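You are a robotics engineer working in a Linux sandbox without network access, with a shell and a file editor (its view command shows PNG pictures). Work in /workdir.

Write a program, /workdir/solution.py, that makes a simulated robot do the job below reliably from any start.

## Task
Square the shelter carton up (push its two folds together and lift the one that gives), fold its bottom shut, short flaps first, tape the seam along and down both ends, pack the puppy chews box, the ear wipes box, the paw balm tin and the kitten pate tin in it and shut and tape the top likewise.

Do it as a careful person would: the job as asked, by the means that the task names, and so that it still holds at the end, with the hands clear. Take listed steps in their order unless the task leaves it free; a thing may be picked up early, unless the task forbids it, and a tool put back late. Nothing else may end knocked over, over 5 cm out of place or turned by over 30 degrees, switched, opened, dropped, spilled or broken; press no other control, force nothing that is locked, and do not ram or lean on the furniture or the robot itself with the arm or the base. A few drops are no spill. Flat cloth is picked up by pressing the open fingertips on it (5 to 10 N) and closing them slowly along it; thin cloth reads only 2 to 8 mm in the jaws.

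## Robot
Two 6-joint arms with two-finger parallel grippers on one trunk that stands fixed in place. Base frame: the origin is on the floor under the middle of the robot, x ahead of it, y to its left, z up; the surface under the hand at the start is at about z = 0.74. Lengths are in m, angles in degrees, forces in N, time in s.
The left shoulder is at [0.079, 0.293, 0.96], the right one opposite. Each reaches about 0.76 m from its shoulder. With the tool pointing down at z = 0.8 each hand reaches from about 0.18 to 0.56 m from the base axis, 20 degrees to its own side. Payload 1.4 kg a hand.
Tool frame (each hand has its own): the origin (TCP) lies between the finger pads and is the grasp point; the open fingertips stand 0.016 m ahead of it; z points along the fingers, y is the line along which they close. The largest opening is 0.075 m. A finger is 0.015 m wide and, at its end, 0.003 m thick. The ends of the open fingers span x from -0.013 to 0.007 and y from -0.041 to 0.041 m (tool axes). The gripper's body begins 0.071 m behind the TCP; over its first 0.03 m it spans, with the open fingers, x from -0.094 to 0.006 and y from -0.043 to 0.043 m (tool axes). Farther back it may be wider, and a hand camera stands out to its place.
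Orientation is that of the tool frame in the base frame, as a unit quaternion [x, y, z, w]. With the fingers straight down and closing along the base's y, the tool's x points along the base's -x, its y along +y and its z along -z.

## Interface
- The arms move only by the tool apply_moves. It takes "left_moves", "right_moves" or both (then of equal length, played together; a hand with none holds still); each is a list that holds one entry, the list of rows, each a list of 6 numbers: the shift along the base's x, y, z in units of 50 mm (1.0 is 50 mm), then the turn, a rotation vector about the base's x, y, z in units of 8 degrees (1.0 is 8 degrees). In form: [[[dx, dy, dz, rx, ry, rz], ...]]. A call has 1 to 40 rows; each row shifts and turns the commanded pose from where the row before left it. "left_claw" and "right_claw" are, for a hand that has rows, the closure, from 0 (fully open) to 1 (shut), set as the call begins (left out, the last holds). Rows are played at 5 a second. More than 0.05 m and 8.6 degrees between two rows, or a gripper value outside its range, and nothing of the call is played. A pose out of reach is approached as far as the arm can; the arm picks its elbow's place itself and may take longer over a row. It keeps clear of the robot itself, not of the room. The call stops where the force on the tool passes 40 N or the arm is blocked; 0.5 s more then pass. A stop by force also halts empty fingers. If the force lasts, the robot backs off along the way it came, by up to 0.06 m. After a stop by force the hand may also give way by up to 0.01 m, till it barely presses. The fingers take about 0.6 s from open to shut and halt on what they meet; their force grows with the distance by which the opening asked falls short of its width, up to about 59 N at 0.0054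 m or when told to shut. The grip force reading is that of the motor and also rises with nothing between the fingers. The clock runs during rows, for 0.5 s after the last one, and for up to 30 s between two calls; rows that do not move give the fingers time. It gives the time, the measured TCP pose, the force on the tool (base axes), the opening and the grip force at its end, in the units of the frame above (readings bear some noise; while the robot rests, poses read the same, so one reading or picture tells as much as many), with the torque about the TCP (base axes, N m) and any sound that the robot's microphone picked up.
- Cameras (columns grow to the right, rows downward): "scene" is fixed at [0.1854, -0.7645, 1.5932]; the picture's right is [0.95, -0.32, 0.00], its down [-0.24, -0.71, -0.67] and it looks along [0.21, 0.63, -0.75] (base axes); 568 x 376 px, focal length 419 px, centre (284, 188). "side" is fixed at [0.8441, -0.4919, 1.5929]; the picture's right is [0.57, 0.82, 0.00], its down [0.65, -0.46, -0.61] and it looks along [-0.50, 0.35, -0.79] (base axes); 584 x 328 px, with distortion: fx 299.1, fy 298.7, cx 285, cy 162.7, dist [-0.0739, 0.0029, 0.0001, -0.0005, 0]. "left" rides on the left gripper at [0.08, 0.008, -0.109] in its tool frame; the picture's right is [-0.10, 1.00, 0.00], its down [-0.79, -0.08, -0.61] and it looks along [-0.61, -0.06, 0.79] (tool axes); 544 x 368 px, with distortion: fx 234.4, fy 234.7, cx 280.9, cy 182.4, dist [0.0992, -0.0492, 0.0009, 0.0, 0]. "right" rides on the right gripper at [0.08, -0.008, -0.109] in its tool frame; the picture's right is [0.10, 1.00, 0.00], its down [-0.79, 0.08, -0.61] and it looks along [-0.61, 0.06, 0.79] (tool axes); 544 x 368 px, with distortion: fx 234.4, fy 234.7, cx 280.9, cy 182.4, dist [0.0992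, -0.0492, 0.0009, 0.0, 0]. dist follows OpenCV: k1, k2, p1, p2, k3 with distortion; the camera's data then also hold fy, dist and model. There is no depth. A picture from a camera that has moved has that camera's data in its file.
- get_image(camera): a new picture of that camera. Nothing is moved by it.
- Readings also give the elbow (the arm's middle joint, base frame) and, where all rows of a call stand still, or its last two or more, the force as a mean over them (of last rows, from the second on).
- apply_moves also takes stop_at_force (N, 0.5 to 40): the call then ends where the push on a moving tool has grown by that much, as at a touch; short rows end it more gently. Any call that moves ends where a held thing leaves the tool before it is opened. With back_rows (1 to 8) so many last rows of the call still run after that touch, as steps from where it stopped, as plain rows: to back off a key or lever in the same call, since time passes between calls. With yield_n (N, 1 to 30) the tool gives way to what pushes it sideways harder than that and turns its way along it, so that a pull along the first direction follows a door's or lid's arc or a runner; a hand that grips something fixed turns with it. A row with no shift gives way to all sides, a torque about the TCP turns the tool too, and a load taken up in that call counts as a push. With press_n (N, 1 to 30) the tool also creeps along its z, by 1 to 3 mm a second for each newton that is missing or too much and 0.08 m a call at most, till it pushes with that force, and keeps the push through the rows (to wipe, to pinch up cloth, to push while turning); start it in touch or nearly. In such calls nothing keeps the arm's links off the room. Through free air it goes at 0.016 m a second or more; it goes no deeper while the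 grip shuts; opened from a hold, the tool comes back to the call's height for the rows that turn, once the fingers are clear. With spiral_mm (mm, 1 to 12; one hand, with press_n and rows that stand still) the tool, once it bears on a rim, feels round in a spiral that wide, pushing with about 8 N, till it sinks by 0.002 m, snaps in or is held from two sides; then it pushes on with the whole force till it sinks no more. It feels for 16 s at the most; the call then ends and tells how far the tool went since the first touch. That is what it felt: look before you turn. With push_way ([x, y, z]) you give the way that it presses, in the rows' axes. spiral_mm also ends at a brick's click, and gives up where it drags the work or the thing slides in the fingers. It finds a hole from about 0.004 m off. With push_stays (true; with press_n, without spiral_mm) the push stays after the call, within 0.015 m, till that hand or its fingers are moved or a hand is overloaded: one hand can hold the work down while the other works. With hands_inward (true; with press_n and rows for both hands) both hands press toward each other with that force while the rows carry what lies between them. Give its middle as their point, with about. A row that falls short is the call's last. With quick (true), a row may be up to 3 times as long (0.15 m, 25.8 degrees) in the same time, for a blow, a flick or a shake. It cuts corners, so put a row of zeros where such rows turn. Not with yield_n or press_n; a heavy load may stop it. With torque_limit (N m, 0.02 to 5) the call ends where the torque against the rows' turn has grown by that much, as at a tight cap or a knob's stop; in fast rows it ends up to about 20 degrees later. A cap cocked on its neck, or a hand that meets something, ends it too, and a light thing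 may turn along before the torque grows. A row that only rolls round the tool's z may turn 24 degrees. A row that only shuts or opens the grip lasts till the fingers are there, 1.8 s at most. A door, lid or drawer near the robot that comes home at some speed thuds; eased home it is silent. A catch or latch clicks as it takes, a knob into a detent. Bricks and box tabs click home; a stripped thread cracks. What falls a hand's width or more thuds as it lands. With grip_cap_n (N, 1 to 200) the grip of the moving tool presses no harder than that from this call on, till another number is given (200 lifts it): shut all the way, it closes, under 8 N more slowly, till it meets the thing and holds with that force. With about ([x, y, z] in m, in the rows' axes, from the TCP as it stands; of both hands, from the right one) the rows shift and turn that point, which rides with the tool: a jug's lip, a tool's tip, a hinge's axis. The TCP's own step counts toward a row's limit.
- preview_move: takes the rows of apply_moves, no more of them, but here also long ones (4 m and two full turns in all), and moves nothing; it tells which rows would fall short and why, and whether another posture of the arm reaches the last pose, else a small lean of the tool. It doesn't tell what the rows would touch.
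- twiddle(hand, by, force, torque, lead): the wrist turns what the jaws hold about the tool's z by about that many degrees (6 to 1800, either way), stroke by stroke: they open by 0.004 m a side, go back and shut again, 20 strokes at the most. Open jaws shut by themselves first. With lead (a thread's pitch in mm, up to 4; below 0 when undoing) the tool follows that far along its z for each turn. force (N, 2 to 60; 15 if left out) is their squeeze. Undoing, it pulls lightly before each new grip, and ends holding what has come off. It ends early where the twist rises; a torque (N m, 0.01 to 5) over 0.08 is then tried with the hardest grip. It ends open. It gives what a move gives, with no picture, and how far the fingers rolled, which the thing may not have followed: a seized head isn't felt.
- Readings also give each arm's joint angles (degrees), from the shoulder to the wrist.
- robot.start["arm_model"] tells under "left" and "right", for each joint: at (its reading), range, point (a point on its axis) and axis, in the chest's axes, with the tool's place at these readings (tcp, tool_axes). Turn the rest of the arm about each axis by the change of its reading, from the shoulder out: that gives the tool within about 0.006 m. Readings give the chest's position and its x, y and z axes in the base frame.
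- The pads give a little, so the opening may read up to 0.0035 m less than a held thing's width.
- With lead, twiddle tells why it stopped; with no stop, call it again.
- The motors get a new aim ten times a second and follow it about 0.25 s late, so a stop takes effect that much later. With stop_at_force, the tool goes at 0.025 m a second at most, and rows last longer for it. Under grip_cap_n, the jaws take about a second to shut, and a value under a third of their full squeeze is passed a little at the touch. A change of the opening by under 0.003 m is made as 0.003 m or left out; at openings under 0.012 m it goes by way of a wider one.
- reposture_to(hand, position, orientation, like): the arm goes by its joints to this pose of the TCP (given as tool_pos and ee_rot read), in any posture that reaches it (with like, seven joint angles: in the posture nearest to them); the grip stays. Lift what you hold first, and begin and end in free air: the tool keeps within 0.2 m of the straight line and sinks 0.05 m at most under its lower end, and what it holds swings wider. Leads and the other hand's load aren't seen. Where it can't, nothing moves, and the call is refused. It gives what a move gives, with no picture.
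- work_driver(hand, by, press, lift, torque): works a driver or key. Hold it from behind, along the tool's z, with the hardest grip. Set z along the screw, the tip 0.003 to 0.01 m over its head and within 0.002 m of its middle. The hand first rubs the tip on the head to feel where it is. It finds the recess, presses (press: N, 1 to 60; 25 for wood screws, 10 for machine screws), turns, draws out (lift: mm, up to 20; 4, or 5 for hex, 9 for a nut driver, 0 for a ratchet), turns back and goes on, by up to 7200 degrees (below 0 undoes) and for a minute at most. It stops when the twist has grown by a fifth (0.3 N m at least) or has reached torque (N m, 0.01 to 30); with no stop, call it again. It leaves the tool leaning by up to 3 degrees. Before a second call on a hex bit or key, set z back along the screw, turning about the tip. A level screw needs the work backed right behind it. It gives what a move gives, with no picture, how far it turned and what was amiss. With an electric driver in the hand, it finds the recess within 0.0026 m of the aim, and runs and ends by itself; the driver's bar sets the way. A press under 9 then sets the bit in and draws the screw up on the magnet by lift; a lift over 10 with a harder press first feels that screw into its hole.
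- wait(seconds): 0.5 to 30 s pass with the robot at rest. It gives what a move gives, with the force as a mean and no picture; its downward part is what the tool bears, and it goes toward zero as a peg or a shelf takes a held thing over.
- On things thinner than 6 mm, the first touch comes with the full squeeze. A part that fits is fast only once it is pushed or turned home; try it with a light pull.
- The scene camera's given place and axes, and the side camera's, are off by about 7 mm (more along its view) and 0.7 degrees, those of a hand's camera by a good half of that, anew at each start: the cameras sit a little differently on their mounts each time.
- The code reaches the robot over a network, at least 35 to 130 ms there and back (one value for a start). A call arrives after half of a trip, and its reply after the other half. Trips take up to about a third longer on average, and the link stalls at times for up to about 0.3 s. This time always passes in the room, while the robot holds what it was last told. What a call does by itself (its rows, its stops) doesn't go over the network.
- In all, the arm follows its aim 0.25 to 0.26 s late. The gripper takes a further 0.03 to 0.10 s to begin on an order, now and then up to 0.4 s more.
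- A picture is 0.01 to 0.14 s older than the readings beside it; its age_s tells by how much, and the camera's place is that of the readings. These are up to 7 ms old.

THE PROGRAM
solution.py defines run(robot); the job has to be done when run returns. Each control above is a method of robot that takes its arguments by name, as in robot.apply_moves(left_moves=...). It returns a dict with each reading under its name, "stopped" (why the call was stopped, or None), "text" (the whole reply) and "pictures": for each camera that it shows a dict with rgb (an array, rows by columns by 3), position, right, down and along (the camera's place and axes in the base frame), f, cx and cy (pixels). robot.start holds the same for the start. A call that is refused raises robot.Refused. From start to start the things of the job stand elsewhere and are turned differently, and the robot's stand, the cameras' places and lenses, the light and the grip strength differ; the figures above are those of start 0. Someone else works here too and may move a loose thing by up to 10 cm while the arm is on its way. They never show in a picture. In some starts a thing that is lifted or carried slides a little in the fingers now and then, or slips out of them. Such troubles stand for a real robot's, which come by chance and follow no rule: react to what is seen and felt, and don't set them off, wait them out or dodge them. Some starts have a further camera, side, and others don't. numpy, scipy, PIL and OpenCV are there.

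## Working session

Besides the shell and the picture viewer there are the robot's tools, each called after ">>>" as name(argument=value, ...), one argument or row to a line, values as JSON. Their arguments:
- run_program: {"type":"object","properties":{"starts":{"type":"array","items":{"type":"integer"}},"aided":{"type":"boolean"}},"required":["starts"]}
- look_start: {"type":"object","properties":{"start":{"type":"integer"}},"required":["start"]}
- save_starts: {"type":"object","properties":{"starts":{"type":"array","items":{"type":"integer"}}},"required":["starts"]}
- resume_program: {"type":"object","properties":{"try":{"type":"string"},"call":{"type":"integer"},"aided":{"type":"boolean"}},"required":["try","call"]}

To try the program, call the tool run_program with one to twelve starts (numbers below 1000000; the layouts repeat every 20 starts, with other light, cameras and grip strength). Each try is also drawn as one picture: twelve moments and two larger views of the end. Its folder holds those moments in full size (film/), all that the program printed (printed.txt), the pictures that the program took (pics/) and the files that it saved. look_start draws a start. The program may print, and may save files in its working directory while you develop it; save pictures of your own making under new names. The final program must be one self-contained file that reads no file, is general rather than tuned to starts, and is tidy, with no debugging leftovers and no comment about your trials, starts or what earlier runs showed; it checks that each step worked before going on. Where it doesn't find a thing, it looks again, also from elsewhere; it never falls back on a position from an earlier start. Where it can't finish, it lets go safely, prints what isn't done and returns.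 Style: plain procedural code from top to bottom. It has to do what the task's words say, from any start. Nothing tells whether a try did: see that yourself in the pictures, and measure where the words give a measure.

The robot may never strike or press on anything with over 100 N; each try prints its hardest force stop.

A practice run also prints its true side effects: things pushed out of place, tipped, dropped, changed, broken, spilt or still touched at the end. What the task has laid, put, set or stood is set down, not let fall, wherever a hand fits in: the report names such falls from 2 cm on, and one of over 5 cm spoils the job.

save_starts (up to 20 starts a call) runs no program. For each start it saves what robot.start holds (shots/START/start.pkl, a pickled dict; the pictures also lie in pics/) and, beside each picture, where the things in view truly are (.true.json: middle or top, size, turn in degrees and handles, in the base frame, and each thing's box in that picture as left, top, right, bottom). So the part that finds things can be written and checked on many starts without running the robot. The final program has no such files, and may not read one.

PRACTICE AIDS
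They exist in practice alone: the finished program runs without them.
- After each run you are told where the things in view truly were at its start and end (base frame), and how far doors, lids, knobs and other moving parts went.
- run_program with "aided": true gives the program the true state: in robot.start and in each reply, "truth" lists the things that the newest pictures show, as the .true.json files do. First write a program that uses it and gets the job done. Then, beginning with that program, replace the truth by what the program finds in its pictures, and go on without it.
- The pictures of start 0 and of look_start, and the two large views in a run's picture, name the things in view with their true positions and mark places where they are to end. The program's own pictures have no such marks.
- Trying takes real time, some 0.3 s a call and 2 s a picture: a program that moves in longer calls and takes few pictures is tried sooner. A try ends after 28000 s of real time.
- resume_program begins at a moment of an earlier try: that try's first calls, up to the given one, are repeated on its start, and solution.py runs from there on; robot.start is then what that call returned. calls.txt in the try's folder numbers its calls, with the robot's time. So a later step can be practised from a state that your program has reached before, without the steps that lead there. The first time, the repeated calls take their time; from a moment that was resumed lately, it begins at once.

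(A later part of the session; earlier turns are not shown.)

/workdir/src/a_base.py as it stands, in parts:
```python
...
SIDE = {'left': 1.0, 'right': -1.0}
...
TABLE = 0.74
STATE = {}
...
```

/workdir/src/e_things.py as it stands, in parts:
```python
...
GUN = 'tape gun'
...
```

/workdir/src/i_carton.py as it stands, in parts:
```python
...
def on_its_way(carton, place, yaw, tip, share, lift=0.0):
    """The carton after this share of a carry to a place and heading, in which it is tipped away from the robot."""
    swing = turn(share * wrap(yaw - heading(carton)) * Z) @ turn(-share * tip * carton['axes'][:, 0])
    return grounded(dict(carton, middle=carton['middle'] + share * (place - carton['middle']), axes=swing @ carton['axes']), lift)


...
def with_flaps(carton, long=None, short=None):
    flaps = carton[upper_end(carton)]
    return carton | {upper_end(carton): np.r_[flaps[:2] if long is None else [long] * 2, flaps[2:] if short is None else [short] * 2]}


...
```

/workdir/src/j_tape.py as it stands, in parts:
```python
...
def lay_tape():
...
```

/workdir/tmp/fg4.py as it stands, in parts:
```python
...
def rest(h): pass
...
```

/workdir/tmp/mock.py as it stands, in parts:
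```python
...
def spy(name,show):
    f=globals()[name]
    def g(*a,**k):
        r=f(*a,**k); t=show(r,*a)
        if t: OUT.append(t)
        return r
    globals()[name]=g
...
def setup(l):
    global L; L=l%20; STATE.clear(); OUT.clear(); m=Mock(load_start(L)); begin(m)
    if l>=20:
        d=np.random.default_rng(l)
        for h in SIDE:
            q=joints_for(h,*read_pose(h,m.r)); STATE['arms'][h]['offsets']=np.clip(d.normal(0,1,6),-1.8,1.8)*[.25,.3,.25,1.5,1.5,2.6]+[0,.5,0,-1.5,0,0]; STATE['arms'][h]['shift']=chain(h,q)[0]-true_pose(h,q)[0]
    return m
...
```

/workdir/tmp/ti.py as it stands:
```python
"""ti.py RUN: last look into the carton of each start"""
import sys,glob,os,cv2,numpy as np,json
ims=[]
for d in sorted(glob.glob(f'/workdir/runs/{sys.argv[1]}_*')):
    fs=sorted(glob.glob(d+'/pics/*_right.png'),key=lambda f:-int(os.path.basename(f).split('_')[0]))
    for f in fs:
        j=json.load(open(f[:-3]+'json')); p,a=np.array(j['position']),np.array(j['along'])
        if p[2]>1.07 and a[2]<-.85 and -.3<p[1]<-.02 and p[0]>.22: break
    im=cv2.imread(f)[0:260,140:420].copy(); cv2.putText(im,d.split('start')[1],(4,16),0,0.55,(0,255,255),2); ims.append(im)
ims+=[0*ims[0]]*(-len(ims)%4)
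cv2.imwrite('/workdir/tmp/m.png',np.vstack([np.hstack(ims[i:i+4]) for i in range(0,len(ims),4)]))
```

```bash
cd /workdir && cat > tmp/gr.py <<'E'
exec(open('/workdir/tmp/lab.py').read())
def show(r,*a):
    if STATE['load'] and STATE['load']['name']==GUN and a[0]=='right':
        place,axes=STATE['gun grasp']; cs=[p-R@axes.T@place for p,R in r]
        print('   ',' '.join(f"{(c-STATE['edge'])@STATE['inward']*100:.0f}/{c[1]*100:.0f}/{(c[2]-TABLE)*100:.0f}" for c in cs))
spy('route',show)
for l in (20,27,28,21):
    m=setup(l); st,m.c,m.r=pickle.load(open(f'/tmp/stray_{l}_17.pkl','rb')); STATE.update(st)
    STATE['carton']=with_flaps(on_its_way(STATE['carton'],*STATE['taping stand'],0,1),44.,85.)
    for h in SIDE: rest(h)
    print(l); lay_tape()
E
python3 tmp/gr.py
```

```text
20
    22/-56/13 22/-56/15 22/-55/16 22/-55/17 22/-55/18 22/-56/20 24/-53/20 26/-51/20 28/-48/20 30/-45/21 32/-42/21 34/-39/22 36/-35/23
    17/-11/34 19/-14/33 21/-17/32 22/-21/32 23/-25/31 24/-28/31 24/-32/31 24/-36/32 23/-40/32 22/-44/33 23/-47/30 24/-49/26 24/-52/21 23/-55/16 21/-57/11
27
    13/-56/13 12/-55/14 11/-55/15 10/-54/16 9/-54/17 8/-55/18 7/-55/18 6/-56/19 5/-57/19 5/-58/20 5/-60/20 5/-61/21 5/-63/22 12/-58/22 18/-52/22 24/-44/23 27/-34/23
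    5/-10/34 6/-10/33 7/-10/32 8/-11/31 9/-12/31 11/-13/30 12/-14/31 14/-15/31 15/-17/31 17/-19/32 18/-22/33 21/-30/28 21/-37/24 20/-44/19 18/-51/15 14/-56/11
28
    21/-56/14 21/-55/16 21/-55/18 21/-56/20 21/-56/22 21/-57/25 23/-54/24 25/-51/24 27/-49/23 29/-46/23 31/-42/23 33/-39/23
    18/-13/34 20/-16/34 22/-19/33 23/-22/33 24/-25/33 24/-28/33 24/-32/33 24/-36/34 23/-39/35 21/-43/36 23/-46/32 23/-49/27 23/-52/22 22/-54/17 21/-56/11
21
    23/-60/16 24/-62/21 25/-63/26 28/-61/25 30/-58/24 32/-56/23 33/-53/22 34/-50/21 36/-47/21 36/-43/21 37/-39/22 36/-33/23
    8/-9/35 13/-12/34 17/-16/34 21/-20/34 24/-24/34 27/-29/34 30/-33/34 32/-38/34 34/-42/34 35/-46/35 35/-50/36 35/-54/36 34/-57/37 33/-59/38 30/-61/39 29/-63/31 27/-62/23 24/-60/16 20/-57/11
```

```bash
cd /workdir && cp -r src bak/src_21 && python3 build.py final && cp solution.py bak/final_21.py && diff bak/final_20.py solution.py; grep -nE "open\(|pickle|imwrite|truth|print\(" solution.py
```

```text
1427a1428
>     back_to_bench()
1938a1940,1947
> def back_to_bench():
>     """Brings the carton back to the bench, as far as the hands can, if it has strayed from there."""
>     with contextlib.suppress(NoPosture):
>         for _ in range(3):
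>             if np.linalg.norm((STATE['carton']['middle'] - STATE['bench'])[:2]) > 0.03 or not -22 < heading(STATE['carton']) < 10:
>                 carry_toward(STATE['bench'], 0)
> 
> 
2022a2032
>         back_to_bench()
2033a2044
>         back_to_bench()
2267:        print(f"The tape holds the {upper_end(STATE['carton'])} shut, but part of the seam still looks bare.")
2350:        print(f'Stopped: {trouble}. Not done: ' + ', '.join(name for name, _ in steps) + '.')
```

>>> run_program(
  starts=[712,713,714,715,716,717,718,719,724,726,727,728],
)

```text
start 712: the program ran to its end; ended at 1167 s after 529 calls; force stops 0; side effects: none; picture: runs/110_start712/film.png
truly, at the start (base frame, m): shelter carton middle [0.483, -0.15, 0.742], turned -98.0 degrees; puppy chews box middle [0.399, 0.021, 0.757], turned -103.0 degrees; shelter carton inside top [0.439, -0.143, 0.818], turned -98.0 degrees; ear wipes box middle [0.539, 0.104, 0.753], turned 135.0 degrees; paw balm tin middle [0.563, 0.212, 0.755], turned 3.0 degrees; kitten pate tin middle [0.629, 0.002, 0.757], turned 51.0 degrees; keeper cap middle [0.494, 0.476, 0.749], turned -101.0 degrees; treat tube middle [0.462, 0.337, 0.781], turned -91.0 degrees; shelter carton front bottom flap middle [0.395, -0.137, 0.742], turned to 0.0 degrees (shut 90.0, open 0.0); shelter carton left bottom flap middle [0.404, -0.103, 0.748], turned to 0.0 degrees (shut 90.0, open 0.0); shelter carton back bottom flap middle [0.374, -0.285, 0.751], turned to 0.0 degrees (shut 90.0, open 0.0); shelter carton right bottom flap middle [0.373, -0.32, 0.744], turned to -0.0 degrees (shut 90.0, open 0.0); shelter carton left wall middle [0.488, -0.115, 0.748], turned to 2.0 degrees (shut 90.0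, open 0.0); shelter carton back wall middle [0.462, -0.298, 0.751], turned to 178.0 degrees (shut 90.0, open 0.0); treat tube middle [0.571, 0.325, 0.781], turned -88.0 degrees; shelter carton right wall middle [0.457, -0.333, 0.744], turned to 2.0 degrees (shut 90.0, open 0.0)
truly, at the end (base frame, m): shelter carton middle [0.509, -0.135, 0.792], turned -50.0 degrees; puppy chews box middle [0.451, -0.113, 0.764], turned 39.0 degrees; shelter carton inside top [0.45, -0.184, 0.748], turned -50.0 degrees; ear wipes box middle [0.503, -0.18, 0.76], turned -138.0 degrees; paw balm tin middle [0.41, -0.177, 0.761], turned -108.0 degrees; kitten pate tin middle [0.452, -0.214, 0.763], turned -54.0 degrees; shelter carton left top flap middle [0.403, -0.128, 0.839], turned to 90.0 degrees (shut 90.0, open 0.0); shelter carton left wall middle [0.378, -0.098, 0.792], turned to 89.6 degrees (shut 90.0, open 0.0); shelter carton back top flap middle [0.42, -0.209, 0.843], turned to 90.3 degrees (shut 90.0, open 0.0); shelter carton front top flap middle [0.479, -0.16, 0.843], turned to 90.3 degrees (shut 90.0, open 0.0); shelter carton left bottom flap middle [0.403, -0.128, 0.745], turned to 89.7 degrees (shut 90.0, open 0.0); shelter carton back wall middle [0.391, -0.234, 0.792], turned to 90.4 degrees (shut 90.0, open 0.0); shelter carton right top flap middle [0.496, -0.241, 0.839], turned to 90.0 degrees (shut 90.0, open 0.0); shelter carton back bottom flap middle [0.42, -0.209, 0.742], turned to 90.0 degrees (shut 90.0, open 0.0); shelter carton front bottom flap middle [0.479, -0.16, 0.742], turned to 90.0 degrees (shut 90.0, open 0.0); shelter carton right wall middle [0.521, -0.271, 0.792], turned to 89.6 degrees (shut 90.0, open 0.0)
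truly, parts that move: shelter carton front bottom flap turns from 90 (shut) to 0 (open) degrees: 0 at the start, -1.4 to 90.3 on the way, 90 at the end; shelter carton left bottom flap turns from 90 (shut) to 0 (open) degrees: 0 at the start, 0 to 156.1 on the way, 89.7 at the end; shelter carton back bottom flap turns from 90 (shut) to 0 (open) degrees: 0 at the start, -1.5 to 90.3 on the way, 90 at the end; shelter carton right bottom flap turns from 90 (shut) to 0 (open) degrees: -0 at the start, -0 to 154.9 on the way, 89.7 at the end; shelter carton left wall turns from 90 (shut) to 0 (open) degrees: 2 at the start, 2 to 125.6 on the way, 89.6 at the end; shelter carton back wall turns from 90 (shut) to 0 (open) degrees: 178 at the start, 54.4 to 178 on the way, 90.4 at the end; shelter carton right wall turns from 90 (shut) to 0 (open) degrees: 2 at the start, 2 to 125.6 on the way, 89.6 at the end; shelter carton left top flap turns from 90 (shut) to 0 (open) degrees: 0 at the start, -4.3 to 138.6 on the way, 90 at the end

start 713: the program ran to its end; ended at 1191 s after 546 calls; force stops 0; side effects: none; picture: runs/110_start713/film.png
truly, at the start (base frame, m): shelter carton middle [0.405, -0.136, 0.742], turned -86.0 degrees; puppy chews box middle [0.353, 0.031, 0.757], turned -100.0 degrees; shelter carton inside top [0.361, -0.139, 0.818], turned -86.0 degrees; ear wipes box middle [0.434, 0.219, 0.753], turned -98.0 degrees; paw balm tin middle [0.369, 0.136, 0.755], turned 14.0 degrees; kitten pate tin middle [0.464, 0.13, 0.757], turned -68.0 degrees; treat tube middle [0.388, 0.329, 0.781], turned -80.0 degrees; shelter carton left bottom flap middle [0.318, -0.107, 0.748], turned to 0.0 degrees (shut 90.0, open 0.0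); treat tube middle [0.278, 0.326, 0.781], turned -83.0 degrees; shelter carton front bottom flap middle [0.317, -0.142, 0.742], turned to 0.0 degrees (shut 90.0, open 0.0); treat tube middle [0.499, 0.317, 0.781], turned -94.0 degrees; shelter carton left wall middle [0.403, -0.101, 0.748], turned to 2.0 degrees (shut 90.0, open 0.0); shelter carton back bottom flap middle [0.327, -0.292, 0.751], turned to 0.0 degrees (shut 90.0, open 0.0); shelter carton back wall middle [0.415, -0.286, 0.751], turned to 178.0 degrees (shut 90.0, open 0.0); shelter carton left top flap middle [0.487, -0.095, 0.748], turned to 0.0 degrees (shut 90.0, open 0.0); shelter carton front top flap middle [0.494, -0.13, 0.742], turned to 0.0 degrees (shut 90.0, open 0.0)
truly, at the end (base frame, m): shelter carton middle [0.475, -0.139, 0.792], turned -53.0 degrees; paw balm tin middle [0.368, -0.169, 0.762], turned -117.0 degrees; kitten pate tin middle [0.419, -0.222, 0.764], turned -152.0 degrees; shelter carton left top flap middle [0.37, -0.127, 0.839], turned to 90.0 degrees (shut 90.0, open 0.0); shelter carton left wall middle [0.346, -0.097, 0.792], turned to 89.3 degrees (shut 90.0, open 0.0); shelter carton back top flap middle [0.384, -0.21, 0.843], turned to 90.3 degrees (shut 90.0, open 0.0); shelter carton front top flap middle [0.444, -0.162, 0.843], turned to 90.3 degrees (shut 90.0, open 0.0); shelter carton left bottom flap middle [0.37, -0.127, 0.745], turned to 89.7 degrees (shut 90.0, open 0.0); shelter carton back wall middle [0.353, -0.233, 0.792], turned to 90.7 degrees (shut 90.0, open 0.0); shelter carton right top flap middle [0.458, -0.245, 0.839], turned to 90.2 degrees (shut 90.0, open 0.0); shelter carton back bottom flap middle [0.384, -0.21, 0.742], turned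 to 90.0 degrees (shut 90.0, open 0.0); shelter carton right bottom flap middle [0.458, -0.245, 0.745], turned to 89.7 degrees (shut 90.0, open 0.0); shelter carton right wall middle [0.481, -0.275, 0.792], turned to 89.3 degrees (shut 90.0, open 0.0); red tape gun middle [0.458, -0.541, 0.769], turned 10.0 degrees; wiring chart middle [0.692, -0.065, 0.873], turned 94.0 degrees; treat tube middle [0.278, 0.326, 0.781], turned -83.0 degrees
truly, parts that move: shelter carton left bottom flap turns from 90 (shut) to 0 (open) degrees: 0 at the start, 0 to 154.9 on the way, 89.7 at the end; shelter carton front bottom flap turns from 90 (shut) to 0 (open) degrees: 0 at the start, 0 to 90.4 on the way, 90.1 at the end; shelter carton left wall turns from 90 (shut) to 0 (open) degrees: 2 at the start, 2 to 135 on the way, 89.3 at the end; shelter carton back bottom flap turns from 90 (shut) to 0 (open) degrees: 0 at the start, 0 to 90.4 on the way, 90 at the end; shelter carton back wall turns from 90 (shut) to 0 (open) degrees: 178 at the start, 45 to 178 on the way, 90.7 at the end; shelter carton left top flap turns from 90 (shut) to 0 (open) degrees: 0 at the start, -2.3 to 138.7 on the way, 90 at the end; shelter carton front top flap turns from 90 (shut) to 0 (open) degrees: 0 at the start, -0.4 to 90.4 on the way, 90.3 at the end; shelter carton back top flap turns from 90 (shut) to 0 (open) degrees: 0 at the start, 0 to 90.4 on the way, 90.3 at the end

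start 714: the program ran to its end; ended at 1091 s after 496 calls; force stops 0; side effects: none; picture: runs/110_start714/film.png
truly, at the start (base frame, m): shelter carton middle [0.397, -0.105, 0.742], turned -80.0 degrees; puppy chews box middle [0.446, 0.09, 0.757], turned 119.0 degrees; shelter carton inside top [0.354, -0.113, 0.818], turned -80.0 degrees; ear wipes box middle [0.577, 0.186, 0.753], turned -6.0 degrees; paw balm tin middle [0.317, 0.159, 0.755], turned 174.0 degrees; kitten pate tin middle [0.437, 0.245, 0.757], turned 30.0 degrees; treat tube middle [0.326, 0.371, 0.781], turned -80.0 degrees; shelter carton left bottom flap middle [0.308, -0.085, 0.748], turned to 0.0 degrees (shut 90.0, open 0.0); keeper cap middle [0.332, 0.513, 0.749], turned -90.0 degrees; shelter carton front bottom flap middle [0.31, -0.12, 0.742], turned to 0.0 degrees (shut 90.0, open 0.0); shelter carton left wall middle [0.391, -0.07, 0.748], turned to 2.0 degrees (shut 90.0, open 0.0); treat tube middle [0.436, 0.379, 0.781], turned -77.0 degrees; shelter carton back bottom flap middle [0.336, -0.268, 0.751], turned to 0.0 degrees (shut 90.0, open 0.0); shelter carton left top flap middle [0.475, -0.056, 0.748], turned to 0.0 degrees (shut 90.0, open 0.0); shelter carton back wall middle [0.423, -0.253, 0.751], turned to 178.0 degrees (shut 90.0, open 0.0); shelter carton front top flap middle [0.485, -0.09, 0.742], turned to 0.0 degrees (shut 90.0, open 0.0)
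truly, at the end (base frame, m): shelter carton middle [0.476, -0.139, 0.792], turned -52.0 degrees; puppy chews box middle [0.416, -0.113, 0.764], turned 36.0 degrees; shelter carton inside top [0.415, -0.186, 0.748], turned -52.0 degrees; ear wipes box middle [0.471, -0.184, 0.76], turned -142.0 degrees; paw balm tin middle [0.372, -0.169, 0.762], turned 163.0 degrees; kitten pate tin middle [0.419, -0.217, 0.763], turned 107.0 degrees; shelter carton left top flap middle [0.37, -0.127, 0.839], turned to 90.4 degrees (shut 90.0, open 0.0); shelter carton left wall middle [0.347, -0.097, 0.792], turned to 89.6 degrees (shut 90.0, open 0.0); shelter carton back top flap middle [0.385, -0.21, 0.843], turned to 90.3 degrees (shut 90.0, open 0.0); shelter carton front top flap middle [0.445, -0.162, 0.843], turned to 90.3 degrees (shut 90.0, open 0.0); shelter carton left bottom flap middle [0.37, -0.127, 0.745], turned to 89.7 degrees (shut 90.0, open 0.0); shelter carton back wall middle [0.354, -0.233, 0.792], turned to 90.4 degrees (shut 90.0, open 0.0); shelter carton back bottom flap middle [0.385, -0.21, 0.742], turned to 90.0 degrees (shut 90.0, open 0.0); shelter carton front bottom flap middle [0.445, -0.162, 0.742], turned to 90.0 degrees (shut 90.0, open 0.0); shelter carton right wall middle [0.483, -0.275, 0.792], turned to 89.6 degrees (shut 90.0, open 0.0); red tape gun middle [0.535, -0.433, 0.769], turned 21.0 degrees
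truly, parts that move: shelter carton left bottom flap turns from 90 (shut) to 0 (open) degrees: 0 at the start, 0 to 155.1 on the way, 89.7 at the end; shelter carton front bottom flap turns from 90 (shut) to 0 (open) degrees: 0 at the start, -0.2 to 90.4 on the way, 90 at the end; shelter carton left wall turns from 90 (shut) to 0 (open) degrees: 2 at the start, 2 to 135 on the way, 89.6 at the end; shelter carton back bottom flap turns from 90 (shut) to 0 (open) degrees: 0 at the start, -0.3 to 90.4 on the way, 90 at the end; shelter carton left top flap turns from 90 (shut) to 0 (open) degrees: 0 at the start, -0.6 to 138.6 on the way, 90.4 at the end; shelter carton back wall turns from 90 (shut) to 0 (open) degrees: 178 at the start, 45 to 178 on the way, 90.4 at the end; shelter carton front top flap turns from 90 (shut) to 0 (open) degrees: 0 at the start, -0.7 to 90.4 on the way, 90.3 at the end; shelter carton right bottom flap turns from 90 (shut) to 0 (open) degrees: -0 at the start, -0 to 154.3 on the way, 89.8 at the end

start 715: the program ran to its end; ended at 1082 s after 498 calls; force stops 0; side effects: none; picture: runs/110_start715/film.png
truly, at the start (base frame, m): shelter carton middle [0.409, -0.147, 0.742], turned -88.0 degrees; puppy chews box middle [0.287, 0.169, 0.757], turned -158.0 degrees; shelter carton inside top [0.365, -0.148, 0.818], turned -88.0 degrees; ear wipes box middle [0.516, 0.163, 0.753], turned -35.0 degrees; paw balm tin middle [0.499, 0.043, 0.755], turned 37.0 degrees; kitten pate tin middle [0.392, 0.021, 0.757], turned 95.0 degrees; shelter carton front bottom flap middle [0.321, -0.15, 0.742], turned to 0.0 degrees (shut 90.0, open 0.0); shelter carton left bottom flap middle [0.323, -0.115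, 0.748], turned to 0.0 degrees (shut 90.0, open 0.0); shelter carton left wall middle [0.408, -0.112, 0.748], turned to 2.0 degrees (shut 90.0, open 0.0); shelter carton back bottom flap middle [0.326, -0.3, 0.751], turned to 0.0 degrees (shut 90.0, open 0.0); shelter carton back wall middle [0.415, -0.297, 0.751], turned to 178.0 degrees (shut 90.0, open 0.0); shelter carton left top flap middle [0.493, -0.109, 0.748], turned to 0.0 degrees (shut 90.0, open 0.0); shelter carton front top flap middle [0.498, -0.144, 0.742], turned to 0.0 degrees (shut 90.0, open 0.0); shelter carton back top flap middle [0.503, -0.294, 0.751], turned to 0.0 degrees (shut 90.0, open 0.0); treat tube middle [0.302, 0.325, 0.781], turned -88.0 degrees; treat tube middle [0.412, 0.319, 0.781], turned -85.0 degrees
truly, at the end (base frame, m): shelter carton middle [0.473, -0.138, 0.792], turned -53.0 degrees; ear wipes box middle [0.469, -0.184, 0.76], turned 40.0 degrees; shelter carton left top flap middle [0.367, -0.126, 0.839], turned to 90.0 degrees (shut 90.0, open 0.0); shelter carton left wall middle [0.344, -0.096, 0.792], turned to 89.8 degrees (shut 90.0, open 0.0); shelter carton back top flap middle [0.381, -0.209, 0.843], turned to 90.3 degrees (shut 90.0, open 0.0); shelter carton front top flap middle [0.442, -0.161, 0.843], turned to 90.3 degrees (shut 90.0, open 0.0); shelter carton left bottom flap middle [0.367, -0.126, 0.745], turned to 89.7 degrees (shut 90.0, open 0.0); shelter carton back wall middle [0.351, -0.232, 0.792], turned to 90.2 degrees (shut 90.0, open 0.0); shelter carton right top flap middle [0.456, -0.244, 0.839], turned to 90.0 degrees (shut 90.0, open 0.0); shelter carton back bottom flap middle [0.381, -0.209, 0.742], turned to 90.0 degrees (shut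 90.0, open 0.0); shelter carton front bottom flap middle [0.442, -0.161, 0.742], turned to 90.0 degrees (shut 90.0, open 0.0); shelter carton right wall middle [0.479, -0.274, 0.792], turned to 89.8 degrees (shut 90.0, open 0.0); red tape gun middle [0.4, -0.493, 0.769], turned 18.0 degrees; wiring chart middle [0.682, -0.099, 0.873], turned 89.0 degrees; treat tube middle [0.302, 0.325, 0.781], turned -88.0 degrees
truly, parts that move: shelter carton front bottom flap turns from 90 (shut) to 0 (open) degrees: 0 at the start, -1.4 to 90.3 on the way, 90 at the end; shelter carton left bottom flap turns from 90 (shut) to 0 (open) degrees: 0 at the start, 0 to 155.3 on the way, 89.7 at the end; shelter carton left wall turns from 90 (shut) to 0 (open) degrees: 2 at the start, 2 to 135 on the way, 89.8 at the end; shelter carton back bottom flap turns from 90 (shut) to 0 (open) degrees: 0 at the start, -1.5 to 90.3 on the way, 90 at the end; shelter carton back wall turns from 90 (shut) to 0 (open) degrees: 178 at the start, 45 to 178 on the way, 90.2 at the end; shelter carton left top flap turns from 90 (shut) to 0 (open) degrees: 0 at the start, -2.9 to 138.6 on the way, 90 at the end; shelter carton front top flap turns from 90 (shut) to 0 (open) degrees: 0 at the start, -0.1 to 90.3 on the way, 90.3 at the end; shelter carton back top flap turns from 90 (shut) to 0 (open) degrees: 0 at the start, -0.2 to 90.3 on the way, 90.3 at the end

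start 716: the program ran to its end; ended at 1279 s after 589 calls; force stops 0; side effects: none; picture: runs/110_start716/film.png
truly, at the start (base frame, m): puppy chews box middle [0.363, 0.118, 0.757], turned -179.0 degrees; shelter carton inside top [0.379, -0.142, 0.818], turned -71.0 degrees; ear wipes box middle [0.416, 0.223, 0.753], turned -166.0 degrees; paw balm tin middle [0.503, 0.268, 0.755], turned -110.0 degrees; kitten pate tin middle [0.55, 0.102, 0.757], turned 112.0 degrees; keeper cap middle [0.347, 0.512, 0.749], turned -92.0 degrees; shelter carton left bottom flap middle [0.329, -0.123, 0.748], turned to 0.0 degrees (shut 90.0, open 0.0); shelter carton front bottom flap middle [0.337, -0.157, 0.742], turned to 0.0 degrees (shut 90.0, open 0.0); shelter carton left wall middle [0.409, -0.095, 0.748], turned to 2.0 degrees (shut 90.0, open 0.0); treat tube middle [0.337, 0.371, 0.781], turned -82.0 degrees; treat tube middle [0.447, 0.376, 0.781], turned -79.0 degrees; spinner base middle [0.474, 0.629, 0.756], turned -85.0 degrees; shelter carton left top flap middle [0.49, -0.066, 0.748], turned to 0.0 degrees (shut 90.0, open 0.0); shelter carton back bottom flap middle [0.387, -0.299, 0.751], turned to 0.0 degrees (shut 90.0, open 0.0); shelter carton front top flap middle [0.505, -0.098, 0.742], turned to 0.0 degrees (shut 90.0, open 0.0); shelter carton back wall middle [0.471, -0.269, 0.751], turned to 178.0 degrees (shut 90.0, open 0.0)
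truly, at the end (base frame, m): shelter carton middle [0.473, -0.141, 0.792], turned -52.0 degrees; puppy chews box middle [0.415, -0.123, 0.764], turned -150.0 degrees; paw balm tin middle [0.365, -0.174, 0.762], turned 85.0 degrees; shelter carton left top flap middle [0.368, -0.13, 0.839], turned to 90.0 degrees (shut 90.0, open 0.0); shelter carton left wall middle [0.344, -0.1, 0.792], turned to 89.3 degrees (shut 90.0, open 0.0); shelter carton back top flap middle [0.383, -0.213, 0.843], turned to 90.3 degrees (shut 90.0, open 0.0); shelter carton front top flap middle [0.443, -0.164, 0.843], turned to 90.3 degrees (shut 90.0, open 0.0); shelter carton left bottom flap middle [0.368, -0.13, 0.745], turned to 89.7 degrees (shut 90.0, open 0.0); shelter carton back wall middle [0.352, -0.236, 0.792], turned to 90.7 degrees (shut 90.0, open 0.0); shelter carton right top flap middle [0.457, -0.247, 0.839], turned to 90.1 degrees (shut 90.0, open 0.0); shelter carton back bottom flap middle [0.383, -0.213, 0.742], turned to 90.0 degrees (shut 90.0, open 0.0); shelter carton front bottom flap middle [0.443, -0.164, 0.742], turned to 90.0 degrees (shut 90.0, open 0.0); shelter carton right wall middle [0.481, -0.277, 0.792], turned to 89.3 degrees (shut 90.0, open 0.0); red tape gun middle [0.517, -0.468, 0.769], turned 10.0 degrees
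truly, parts that move: shelter carton left bottom flap turns from 90 (shut) to 0 (open) degrees: 0 at the start, 0 to 155 on the way, 89.7 at the end; shelter carton front bottom flap turns from 90 (shut) to 0 (open) degrees: 0 at the start, 0 to 90.4 on the way, 90 at the end; shelter carton left wall turns from 90 (shut) to 0 (open) degrees: 2 at the start, 2 to 135 on the way, 89.3 at the end; shelter carton left top flap turns from 90 (shut) to 0 (open) degrees: 0 at the start, 0 to 138.7 on the way, 90 at the end; shelter carton back bottom flap turns from 90 (shut) to 0 (open) degrees: 0 at the start, 0 to 90.3 on the way, 90 at the end; shelter carton front top flap turns from 90 (shut) to 0 (open) degrees: 0 at the start, -2.1 to 90.4 on the way, 90.3 at the end; shelter carton back wall turns from 90 (shut) to 0 (open) degrees: 178 at the start, 45 to 178 on the way, 90.7 at the end; shelter carton right bottom flap turns from 90 (shut) to 0 (open) degrees: -0 at the start, -0 to 154.7 on the way, 89.7 at the end

start 717: the program ran to its end; ended at 1135 s after 530 calls; force stops 0; side effects: none; picture: runs/110_start717/film.png
truly, at the start (base frame, m): shelter carton middle [0.472, -0.051, 0.742], turned -85.0 degrees; puppy chews box middle [0.444, 0.123, 0.757], turned -167.0 degrees; shelter carton inside top [0.428, -0.055, 0.818], turned -85.0 degrees; ear wipes box middle [0.48, 0.302, 0.753], turned -33.0 degrees; paw balm tin middle [0.608, 0.119, 0.755], turned -97.0 degrees; kitten pate tin middle [0.347, 0.239, 0.757], turned -154.0 degrees; shelter carton front bottom flap middle [0.384, -0.059, 0.742], turned to 0.0 degrees (shut 90.0, open 0.0); shelter carton left bottom flap middle [0.384, -0.023, 0.748], turned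 to 0.0 degrees (shut 90.0, open 0.0); shelter carton back bottom flap middle [0.396, -0.208, 0.751], turned to 0.0 degrees (shut 90.0, open 0.0); shelter carton left wall middle [0.469, -0.016, 0.748], turned to 2.0 degrees (shut 90.0, open 0.0); shelter carton back wall middle [0.485, -0.2, 0.751], turned to 178.0 degrees (shut 90.0, open 0.0); shelter carton left top flap middle [0.554, -0.009, 0.748], turned to 0.0 degrees (shut 90.0, open 0.0); treat tube middle [0.337, 0.409, 0.781], turned -82.0 degrees; shelter carton front top flap middle [0.561, -0.043, 0.742], turned to 0.0 degrees (shut 90.0, open 0.0); shelter carton back top flap middle [0.573, -0.193, 0.751], turned to 0.0 degrees (shut 90.0, open 0.0); treat tube middle [0.447, 0.414, 0.781], turned -79.0 degrees
truly, at the end (base frame, m): shelter carton middle [0.476, -0.137, 0.792], turned -53.0 degrees; puppy chews box middle [0.411, -0.114, 0.764], turned 32.0 degrees; shelter carton inside top [0.415, -0.183, 0.748], turned -53.0 degrees; ear wipes box middle [0.472, -0.192, 0.76], turned -142.0 degrees; paw balm tin middle [0.366, -0.174, 0.762], turned -68.0 degrees; kitten pate tin middle [0.417, -0.219, 0.763], turned -78.0 degrees; shelter carton left top flap middle [0.371, -0.125, 0.839], turned to 90.2 degrees (shut 90.0, open 0.0); shelter carton left wall middle [0.347, -0.095, 0.792], turned to 89.2 degrees (shut 90.0, open 0.0); shelter carton back top flap middle [0.385, -0.208, 0.843], turned to 90.3 degrees (shut 90.0, open 0.0); shelter carton front top flap middle [0.445, -0.16, 0.843], turned to 90.3 degrees (shut 90.0, open 0.0); shelter carton left bottom flap middle [0.371, -0.125, 0.745], turned to 89.7 degrees (shut 90.0, open 0.0); shelter carton back wall middle [0.354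, -0.231, 0.792], turned to 90.8 degrees (shut 90.0, open 0.0); shelter carton right top flap middle [0.459, -0.243, 0.839], turned to 90.5 degrees (shut 90.0, open 0.0); shelter carton back bottom flap middle [0.385, -0.208, 0.742], turned to 90.0 degrees (shut 90.0, open 0.0); shelter carton right wall middle [0.483, -0.273, 0.792], turned to 89.2 degrees (shut 90.0, open 0.0); red tape gun middle [0.53, -0.449, 0.769], turned 10.0 degrees
truly, parts that move: shelter carton front bottom flap turns from 90 (shut) to 0 (open) degrees: 0 at the start, 0 to 90.3 on the way, 90.1 at the end; shelter carton left bottom flap turns from 90 (shut) to 0 (open) degrees: 0 at the start, 0 to 154.5 on the way, 89.7 at the end; shelter carton back bottom flap turns from 90 (shut) to 0 (open) degrees: 0 at the start, 0 to 90.3 on the way, 90 at the end; shelter carton left wall turns from 90 (shut) to 0 (open) degrees: 2 at the start, 2 to 135 on the way, 89.2 at the end; shelter carton back wall turns from 90 (shut) to 0 (open) degrees: 178 at the start, 45 to 178 on the way, 90.8 at the end; shelter carton left top flap turns from 90 (shut) to 0 (open) degrees: 0 at the start, -3.3 to 138.6 on the way, 90.2 at the end; shelter carton front top flap turns from 90 (shut) to 0 (open) degrees: 0 at the start, -3.7 to 90.4 on the way, 90.3 at the end; shelter carton back top flap turns from 90 (shut) to 0 (open) degrees: 0 at the start, -0.3 to 90.4 on the way, 90.3 at the end

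start 718: the program ran to its end; ended at 1014 s after 484 calls; force stops 0; side effects: none; picture: runs/110_start718/film.png
truly, at the start (base frame, m): shelter carton middle [0.472, -0.173, 0.742], turned -126.0 degrees; puppy chews box middle [0.49, 0.182, 0.757], turned 55.0 degrees; shelter carton inside top [0.436, -0.147, 0.818], turned -126.0 degrees; ear wipes box middle [0.34, 0.042, 0.753], turned 151.0 degrees; paw balm tin middle [0.506, 0.022, 0.755], turned 160.0 degrees; kitten pate tin middle [0.339, 0.143, 0.757], turned -67.0 degrees; shelter carton back bottom flap middle [0.311, -0.241, 0.751], turned to 0.0 degrees (shut 90.0, open 0.0); shelter carton right bottom flap middle [0.294, -0.272, 0.744], turned to -0.0 degrees (shut 90.0, open 0.0); shelter carton back wall middle [0.383, -0.294, 0.751], turned to 178.0 degrees (shut 90.0, open 0.0); shelter carton right wall middle [0.362, -0.322, 0.744], turned to 2.0 degrees (shut 90.0, open 0.0); shelter carton front bottom flap middle [0.4, -0.12, 0.742], turned to 0.0 degrees (shut 90.0, open 0.0); treat tube middle [0.355, 0.317, 0.781], turned -87.0 degrees; shelter carton left bottom flap middle [0.424, -0.095, 0.748], turned to 0.0 degrees (shut 90.0, open 0.0); keeper cap middle [0.378, 0.457, 0.749], turned -97.0 degrees; shelter carton back top flap middle [0.454, -0.347, 0.751], turned to 0.0 degrees (shut 90.0, open 0.0); shelter carton left wall middle [0.493, -0.145, 0.748], turned to 2.0 degrees (shut 90.0, open 0.0)
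truly, at the end (base frame, m): shelter carton middle [0.472, -0.136, 0.792], turned -52.0 degrees; puppy chews box middle [0.414, -0.119, 0.764], turned 34.0 degrees; shelter carton inside top [0.411, -0.183, 0.748], turned -52.0 degrees; ear wipes box middle [0.468, -0.19, 0.76], turned 35.0 degrees; paw balm tin middle [0.37, -0.178, 0.761], turned -110.0 degrees; kitten pate tin middle [0.412, -0.216, 0.763], turned 130.0 degrees; shelter carton left top flap middle [0.367, -0.125, 0.838], turned to 91.6 degrees (shut 90.0, open 0.0); shelter carton left wall middle [0.343, -0.095, 0.792], turned to 89.5 degrees (shut 90.0, open 0.0); shelter carton back top flap middle [0.381, -0.207, 0.843], turned to 90.4 degrees (shut 90.0, open 0.0); shelter carton front top flap middle [0.442, -0.159, 0.843], turned to 90.4 degrees (shut 90.0, open 0.0); shelter carton left bottom flap middle [0.367, -0.125, 0.745], turned to 89.7 degrees (shut 90.0, open 0.0); shelter carton back wall middle [0.351, -0.231, 0.792], turned to 90.5 degrees (shut 90.0, open 0.0); shelter carton right top flap middle [0.456, -0.242, 0.838], turned to 91.9 degrees (shut 90.0, open 0.0); shelter carton back bottom flap middle [0.381, -0.207, 0.742], turned to 90.0 degrees (shut 90.0, open 0.0); shelter carton right bottom flap middle [0.456, -0.242, 0.745], turned to 89.7 degrees (shut 90.0, open 0.0); shelter carton right wall middle [0.479, -0.272, 0.792], turned to 89.5 degrees (shut 90.0, open 0.0)
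truly, parts that move: shelter carton back bottom flap turns from 90 (shut) to 0 (open) degrees: 0 at the start, 0 to 90.4 on the way, 90 at the end; shelter carton right bottom flap turns from 90 (shut) to 0 (open) degrees: -0 at the start, -0 to 155.3 on the way, 89.7 at the end; shelter carton back wall turns from 90 (shut) to 0 (open) degrees: 178 at the start, 45 to 178 on the way, 90.5 at the end; shelter carton right wall turns from 90 (shut) to 0 (open) degrees: 2 at the start, 2 to 135 on the way, 89.5 at the end; shelter carton front bottom flap turns from 90 (shut) to 0 (open) degrees: 0 at the start, 0 to 90.4 on the way, 90.1 at the end; shelter carton left bottom flap turns from 90 (shut) to 0 (open) degrees: 0 at the start, 0 to 153.8 on the way, 89.7 at the end; shelter carton back top flap turns from 90 (shut) to 0 (open) degrees: 0 at the start, -0.1 to 90.5 on the way, 90.4 at the end; shelter carton left wall turns from 90 (shut) to 0 (open) degrees: 2 at the start, 2 to 135 on the way, 89.5 at the end

start 719: the program ran to its end; ended at 1130 s after 540 calls; force stops 0; side effects: none; picture: runs/110_start719/film.png
truly, at the start (base frame, m): puppy chews box middle [0.287, 0.02, 0.757], turned -150.0 degrees; shelter carton inside top [0.287, -0.224, 0.818], turned -82.0 degrees; ear wipes box middle [0.409, 0.184, 0.753], turned 84.0 degrees; paw balm tin middle [0.391, 0.096, 0.755], turned -149.0 degrees; kitten pate tin middle [0.466, -0.004, 0.757], turned 49.0 degrees; treat tube middle [0.256, 0.29, 0.781], turned -86.0 degrees; keeper cap middle [0.276, 0.43, 0.749], turned -96.0 degrees; treat tube middle [0.366, 0.287, 0.781], turned -83.0 degrees; shelter carton left wall middle [0.326, -0.183, 0.748],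 turned to 2.0 degrees (shut 90.0, open 0.0); shelter carton left bottom flap middle [0.242, -0.195, 0.748], turned to 0.0 degrees (shut 90.0, open 0.0); shelter carton front bottom flap middle [0.243, -0.23, 0.742], turned to 0.0 degrees (shut 90.0, open 0.0); shelter carton left top flap middle [0.41, -0.172, 0.748], turned to 0.0 degrees (shut 90.0, open 0.0); shelter carton front top flap middle [0.419, -0.206, 0.742], turned to 0.0 degrees (shut 90.0, open 0.0); shelter carton back wall middle [0.352, -0.367, 0.751], turned to 178.0 degrees (shut 90.0, open 0.0); shelter carton back bottom flap middle [0.264, -0.379, 0.751], turned to 0.0 degrees (shut 90.0, open 0.0); spinner base middle [0.41, 0.538, 0.756], turned -89.0 degrees
truly, at the end (base frame, m): shelter carton middle [0.451, -0.142, 0.792], turned -55.0 degrees; puppy chews box middle [0.391, -0.115, 0.764], turned 31.0 degrees; shelter carton inside top [0.388, -0.186, 0.748], turned -55.0 degrees; ear wipes box middle [0.442, -0.186, 0.76], turned -142.0 degrees; paw balm tin middle [0.344, -0.17, 0.762], turned -54.0 degrees; kitten pate tin middle [0.387, -0.218, 0.763], turned -157.0 degrees; shelter carton left top flap middle [0.346, -0.126, 0.839], turned to 90.0 degrees (shut 90.0, open 0.0); shelter carton left wall middle [0.324, -0.095, 0.792], turned to 89.6 degrees (shut 90.0, open 0.0); shelter carton back top flap middle [0.357, -0.209, 0.843], turned to 90.2 degrees (shut 90.0, open 0.0); shelter carton front top flap middle [0.42, -0.164, 0.843], turned to 90.3 degrees (shut 90.0, open 0.0); shelter carton left bottom flap middle [0.346, -0.126, 0.745], turned to 89.7 degrees (shut 90.0, open 0.0); shelter carton back wall middle [0.326, -0.231, 0.792], turned to 90.4 degrees (shut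 90.0, open 0.0); shelter carton back bottom flap middle [0.357, -0.209, 0.742], turned to 90.0 degrees (shut 90.0, open 0.0); red tape gun middle [0.375, -0.535, 0.769], turned -3.0 degrees; treat tube middle [0.256, 0.29, 0.781], turned -86.0 degrees; treat tube middle [0.366, 0.287, 0.781], turned -83.0 degrees
truly, parts that move: shelter carton left wall turns from 90 (shut) to 0 (open) degrees: 2 at the start, 2 to 135 on the way, 89.6 at the end; shelter carton left bottom flap turns from 90 (shut) to 0 (open) degrees: 0 at the start, 0 to 154.3 on the way, 89.7 at the end; shelter carton front bottom flap turns from 90 (shut) to 0 (open) degrees: 0 at the start, -1.5 to 90.3 on the way, 90.1 at the end; shelter carton left top flap turns from 90 (shut) to 0 (open) degrees: 0 at the start, -1.5 to 138.6 on the way, 90 at the end; shelter carton front top flap turns from 90 (shut) to 0 (open) degrees: 0 at the start, -0.1 to 90.3 on the way, 90.3 at the end; shelter carton back wall turns from 90 (shut) to 0 (open) degrees: 178 at the start, 45 to 178 on the way, 90.4 at the end; shelter carton back bottom flap turns from 90 (shut) to 0 (open) degrees: 0 at the start, -1.5 to 90.3 on the way, 90 at the end; shelter carton back top flap turns from 90 (shut) to 0 (open) degrees: 0 at the start, 0 to 90.3 on the way, 90.2 at the end

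start 724: the program ran to its end; ended at 1205 s after 575 calls; force stops 0; side effects: none; picture: runs/110_start724/film.png
truly, at the start (base frame, m): shelter carton middle [0.431, -0.218, 0.742], turned -103.0 degrees; puppy chews box middle [0.358, -0.02, 0.757], turned -55.0 degrees; shelter carton inside top [0.388, -0.208, 0.818], turned -103.0 degrees; ear wipes box middle [0.491, 0.192, 0.753], turned 89.0 degrees; paw balm tin middle [0.407, 0.088, 0.755], turned -6.0 degrees; kitten pate tin middle [0.484, 0.015, 0.757], turned 65.0 degrees; shelter carton front bottom flap middle [0.345, -0.198, 0.742], turned to 0.0 degrees (shut 90.0, open 0.0); shelter carton left bottom flap middle [0.357, -0.165, 0.748], turned to 0.0 degrees (shut 90.0, open 0.0); shelter carton left wall middle [0.44, -0.184, 0.748], turned to 2.0 degrees (shut 90.0, open 0.0); shelter carton back bottom flap middle [0.311, -0.344, 0.751], turned to 0.0 degrees (shut 90.0, open 0.0); shelter carton back wall middle [0.397, -0.364, 0.751], turned to 178.0 degrees (shut 90.0, open 0.0); shelter carton left top flap middle [0.522, -0.204, 0.748], turned to 0.0 degrees (shut 90.0, open 0.0); shelter carton front top flap middle [0.518, -0.239, 0.742], turned to 0.0 degrees (shut 90.0, open 0.0); shelter carton right bottom flap middle [0.306, -0.379, 0.744], turned to -0.0 degrees (shut 90.0, open 0.0); shelter carton right wall middle [0.389, -0.399, 0.744], turned to 2.0 degrees (shut 90.0, open 0.0); treat tube middle [0.391, 0.292, 0.781], turned -93.0 degrees
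truly, at the end (base frame, m): shelter carton middle [0.474, -0.137, 0.792], turned -53.0 degrees; puppy chews box middle [0.421, -0.125, 0.764], turned 32.0 degrees; shelter carton inside top [0.413, -0.184, 0.748], turned -53.0 degrees; ear wipes box middle [0.471, -0.188, 0.76], turned 34.0 degrees; paw balm tin middle [0.374, -0.175, 0.761], turned 84.0 degrees; kitten pate tin middle [0.415, -0.218, 0.763], turned -115.0 degrees; shelter carton left top flap middle [0.368, -0.125, 0.839], turned to 90.0 degrees (shut 90.0, open 0.0); shelter carton left wall middle [0.345, -0.095, 0.792], turned to 89.8 degrees (shut 90.0, open 0.0); shelter carton back top flap middle [0.382, -0.208, 0.843], turned to 90.3 degrees (shut 90.0, open 0.0); shelter carton front top flap middle [0.444, -0.161, 0.843], turned to 90.3 degrees (shut 90.0, open 0.0); shelter carton left bottom flap middle [0.368, -0.125, 0.745], turned to 89.7 degrees (shut 90.0, open 0.0); shelter carton back wall middle [0.352, -0.231, 0.792], turned to 90.2 degrees (shut 90.0, open 0.0); shelter carton back bottom flap middle [0.382, -0.208, 0.742], turned to 90.0 degrees (shut 90.0, open 0.0); shelter carton front bottom flap middle [0.444, -0.161, 0.742], turned to 90.0 degrees (shut 90.0, open 0.0); red tape gun middle [0.417, -0.585, 0.769], turned -7.0 degrees; treat tube middle [0.391, 0.292, 0.781], turned -93.0 degrees
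truly, parts that move: shelter carton front bottom flap turns from 90 (shut) to 0 (open) degrees: 0 at the start, -1.5 to 90.3 on the way, 90 at the end; shelter carton left bottom flap turns from 90 (shut) to 0 (open) degrees: 0 at the start, 0 to 155.3 on the way, 89.7 at the end; shelter carton left wall turns from 90 (shut) to 0 (open) degrees: 2 at the start, 2 to 135 on the way, 89.8 at the end; shelter carton back bottom flap turns from 90 (shut) to 0 (open) degrees: 0 at the start, -1.4 to 90.3 on the way, 90 at the end; shelter carton back wall turns from 90 (shut) to 0 (open) degrees: 178 at the start, 45 to 178 on the way, 90.2 at the end; shelter carton left top flap turns from 90 (shut) to 0 (open) degrees: 0 at the start, -0.5 to 138.6 on the way, 90 at the end; shelter carton front top flap turns from 90 (shut) to 0 (open) degrees: 0 at the start, -0.6 to 90.3 on the way, 90.3 at the end; shelter carton right bottom flap turns from 90 (shut) to 0 (open) degrees: -0 at the start, -0 to 153.6 on the way, 89.7 at the end

start 726: the program ran to its end; ended at 1323 s after 641 calls; force stops 0; side effects: none; picture: runs/110_start726/film.png
truly, at the start (base frame, m): shelter carton middle [0.301, -0.112, 0.742], turned -93.0 degrees; puppy chews box middle [0.237, 0.05, 0.757], turned 89.0 degrees; shelter carton inside top [0.257, -0.11, 0.818], turned -93.0 degrees; ear wipes box middle [0.4, 0.222, 0.753], turned -54.0 degrees; paw balm tin middle [0.203, 0.237, 0.755], turned -23.0 degrees; kitten pate tin middle [0.334, 0.127, 0.757], turned 6.0 degrees; shelter carton back top flap middle [0.383, -0.266, 0.751], turned to 0.0 degrees (shut 90.0, open 0.0); shelter carton front top flap middle [0.39, -0.116, 0.742], turned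 to 0.0 degrees (shut 90.0, open 0.0); shelter carton left top flap middle [0.388, -0.081, 0.748], turned to 0.0 degrees (shut 90.0, open 0.0); shelter carton back wall middle [0.294, -0.262, 0.751], turned to 178.0 degrees (shut 90.0, open 0.0); shelter carton left wall middle [0.303, -0.077, 0.748], turned to 2.0 degrees (shut 90.0, open 0.0); shelter carton back bottom flap middle [0.205, -0.257, 0.751], turned to 0.0 degrees (shut 90.0, open 0.0); shelter carton front bottom flap middle [0.213, -0.108, 0.742], turned to 0.0 degrees (shut 90.0, open 0.0); shelter carton left bottom flap middle [0.218, -0.073, 0.748], turned to 0.0 degrees (shut 90.0, open 0.0); wiring chart middle [0.614, -0.069, 0.873], turned 88.0 degrees; treat tube middle [0.355, 0.356, 0.781], turned -86.0 degrees
truly, at the end (base frame, m): shelter carton middle [0.414, -0.17, 0.792], turned -60.0 degrees; puppy chews box middle [0.362, -0.154, 0.764], turned -149.0 degrees; shelter carton inside top [0.347, -0.207, 0.748], turned -60.0 degrees; ear wipes box middle [0.411, -0.225, 0.76], turned 25.0 degrees; kitten pate tin middle [0.344, -0.246, 0.763], turned -163.0 degrees; shelter carton left top flap middle [0.311, -0.144, 0.839], turned to 90.4 degrees (shut 90.0, open 0.0); shelter carton left wall middle [0.292, -0.111, 0.792], turned to 89.2 degrees (shut 90.0, open 0.0); shelter carton back top flap middle [0.314, -0.228, 0.843], turned to 90.3 degrees (shut 90.0, open 0.0); shelter carton front top flap middle [0.38, -0.188, 0.843], turned to 90.3 degrees (shut 90.0, open 0.0); shelter carton left bottom flap middle [0.311, -0.144, 0.745], turned to 89.7 degrees (shut 90.0, open 0.0); shelter carton back wall middle [0.281, -0.247, 0.792], turned to 90.8 degrees (shut 90.0, open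 0.0); shelter carton right top flap middle [0.383, -0.272, 0.839], turned to 90.8 degrees (shut 90.0, open 0.0); shelter carton back bottom flap middle [0.314, -0.228, 0.742], turned to 90.0 degrees (shut 90.0, open 0.0); red tape gun middle [0.322, -0.439, 0.769], turned 6.0 degrees; wiring chart middle [0.614, -0.069, 0.873], turned 88.0 degrees
truly, parts that move: shelter carton back top flap turns from 90 (shut) to 0 (open) degrees: 0 at the start, 0 to 90.5 on the way, 90.3 at the end; shelter carton front top flap turns from 90 (shut) to 0 (open) degrees: 0 at the start, -3.3 to 90.3 on the way, 90.3 at the end; shelter carton left top flap turns from 90 (shut) to 0 (open) degrees: 0 at the start, -1.4 to 138.7 on the way, 90.4 at the end; shelter carton back wall turns from 90 (shut) to 0 (open) degrees: 178 at the start, 45 to 178 on the way, 90.8 at the end; shelter carton left wall turns from 90 (shut) to 0 (open) degrees: 2 at the start, 2 to 135 on the way, 89.2 at the end; shelter carton back bottom flap turns from 90 (shut) to 0 (open) degrees: 0 at the start, 0 to 90.3 on the way, 90 at the end; shelter carton front bottom flap turns from 90 (shut) to 0 (open) degrees: 0 at the start, 0 to 90.4 on the way, 90.1 at the end; shelter carton left bottom flap turns from 90 (shut) to 0 (open) degrees: 0 at the start, 0 to 154 on the way, 89.7 at the end

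start 727: the program ran to its end; ended at 1333 s after 634 calls; force stops 0; side effects: none; picture: runs/110_start727/film.png
truly, at the start (base frame, m): shelter carton middle [0.516, -0.138, 0.742], turned -97.0 degrees; puppy chews box middle [0.479, 0.075, 0.757], turned -114.0 degrees; shelter carton inside top [0.472, -0.133, 0.818], turned -97.0 degrees; ear wipes box middle [0.486, 0.164, 0.753], turned -105.0 degrees; paw balm tin middle [0.602, 0.156, 0.755], turned -83.0 degrees; kitten pate tin middle [0.584, 0.04, 0.757], turned 65.0 degrees; keeper cap middle [0.519, 0.486, 0.749], turned -100.0 degrees; treat tube middle [0.49, 0.347, 0.781], turned -90.0 degrees; shelter carton front bottom flap middle [0.428, -0.128, 0.742], turned to 0.0 degrees (shut 90.0, open 0.0); shelter carton back bottom flap middle [0.411, -0.277, 0.751], turned to 0.0 degrees (shut 90.0, open 0.0); shelter carton left bottom flap middle [0.436, -0.094, 0.748], turned to 0.0 degrees (shut 90.0, open 0.0); shelter carton right bottom flap middle [0.411, -0.312, 0.744], turned to -0.0 degrees (shut 90.0, open 0.0); treat tube middle [0.6, 0.337, 0.781], turned -87.0 degrees; shelter carton left wall middle [0.52, -0.103, 0.748], turned to 2.0 degrees (shut 90.0, open 0.0); shelter carton back wall middle [0.499, -0.287, 0.751], turned to 178.0 degrees (shut 90.0, open 0.0); shelter carton right wall middle [0.495, -0.322, 0.744], turned to 2.0 degrees (shut 90.0, open 0.0)
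truly, at the end (base frame, m): shelter carton middle [0.548, -0.148, 0.792], turned -50.0 degrees; puppy chews box middle [0.492, -0.131, 0.764], turned 38.0 degrees; shelter carton inside top [0.49, -0.198, 0.748], turned -50.0 degrees; ear wipes box middle [0.553, -0.199, 0.76], turned -142.0 degrees; paw balm tin middle [0.454, -0.195, 0.761], turned 118.0 degrees; kitten pate tin middle [0.499, -0.23, 0.763], turned 30.0 degrees; shelter carton left top flap middle [0.443, -0.142, 0.839], turned to 90.3 degrees (shut 90.0, open 0.0); shelter carton left wall middle [0.418, -0.113, 0.792], turned to 89.2 degrees (shut 90.0, open 0.0); shelter carton back top flap middle [0.461, -0.224, 0.843], turned to 90.3 degrees (shut 90.0, open 0.0); shelter carton front top flap middle [0.519, -0.173, 0.843], turned to 90.3 degrees (shut 90.0, open 0.0); shelter carton left bottom flap middle [0.443, -0.142, 0.745], turned to 89.7 degrees (shut 90.0, open 0.0); shelter carton back wall middle [0.432, -0.249, 0.792], turned to 90.8 degrees (shut 90.0, open 0.0); shelter carton back bottom flap middle [0.461, -0.224, 0.742], turned to 90.0 degrees (shut 90.0, open 0.0); shelter carton front bottom flap middle [0.519, -0.173, 0.742], turned to 90.0 degrees (shut 90.0, open 0.0); shelter carton right wall middle [0.563, -0.284, 0.792], turned to 89.2 degrees (shut 90.0, open 0.0); red tape gun middle [0.547, -0.488, 0.769], turned 2.0 degrees
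truly, parts that move: shelter carton front bottom flap turns from 90 (shut) to 0 (open) degrees: 0 at the start, 0 to 90.4 on the way, 90 at the end; shelter carton back bottom flap turns from 90 (shut) to 0 (open) degrees: 0 at the start, 0 to 90.4 on the way, 90 at the end; shelter carton left bottom flap turns from 90 (shut) to 0 (open) degrees: 0 at the start, 0 to 155.6 on the way, 89.7 at the end; shelter carton right bottom flap turns from 90 (shut) to 0 (open) degrees: -0 at the start, -0 to 155.6 on the way, 89.7 at the end; shelter carton left wall turns from 90 (shut) to 0 (open) degrees: 2 at the start, 2 to 135 on the way, 89.2 at the end; shelter carton back wall turns from 90 (shut) to 0 (open) degrees: 178 at the start, 45 to 178 on the way, 90.8 at the end; shelter carton right wall turns from 90 (shut) to 0 (open) degrees: 2 at the start, 2 to 135 on the way, 89.2 at the end; shelter carton left top flap turns from 90 (shut) to 0 (open) degrees: 0 at the start, -4.1 to 138.7 on the way, 90.3 at the end

start 728: the program ran to its end; ended at 1184 s after 565 calls; force stops 0; side effects: none; picture: runs/110_start728/film.png
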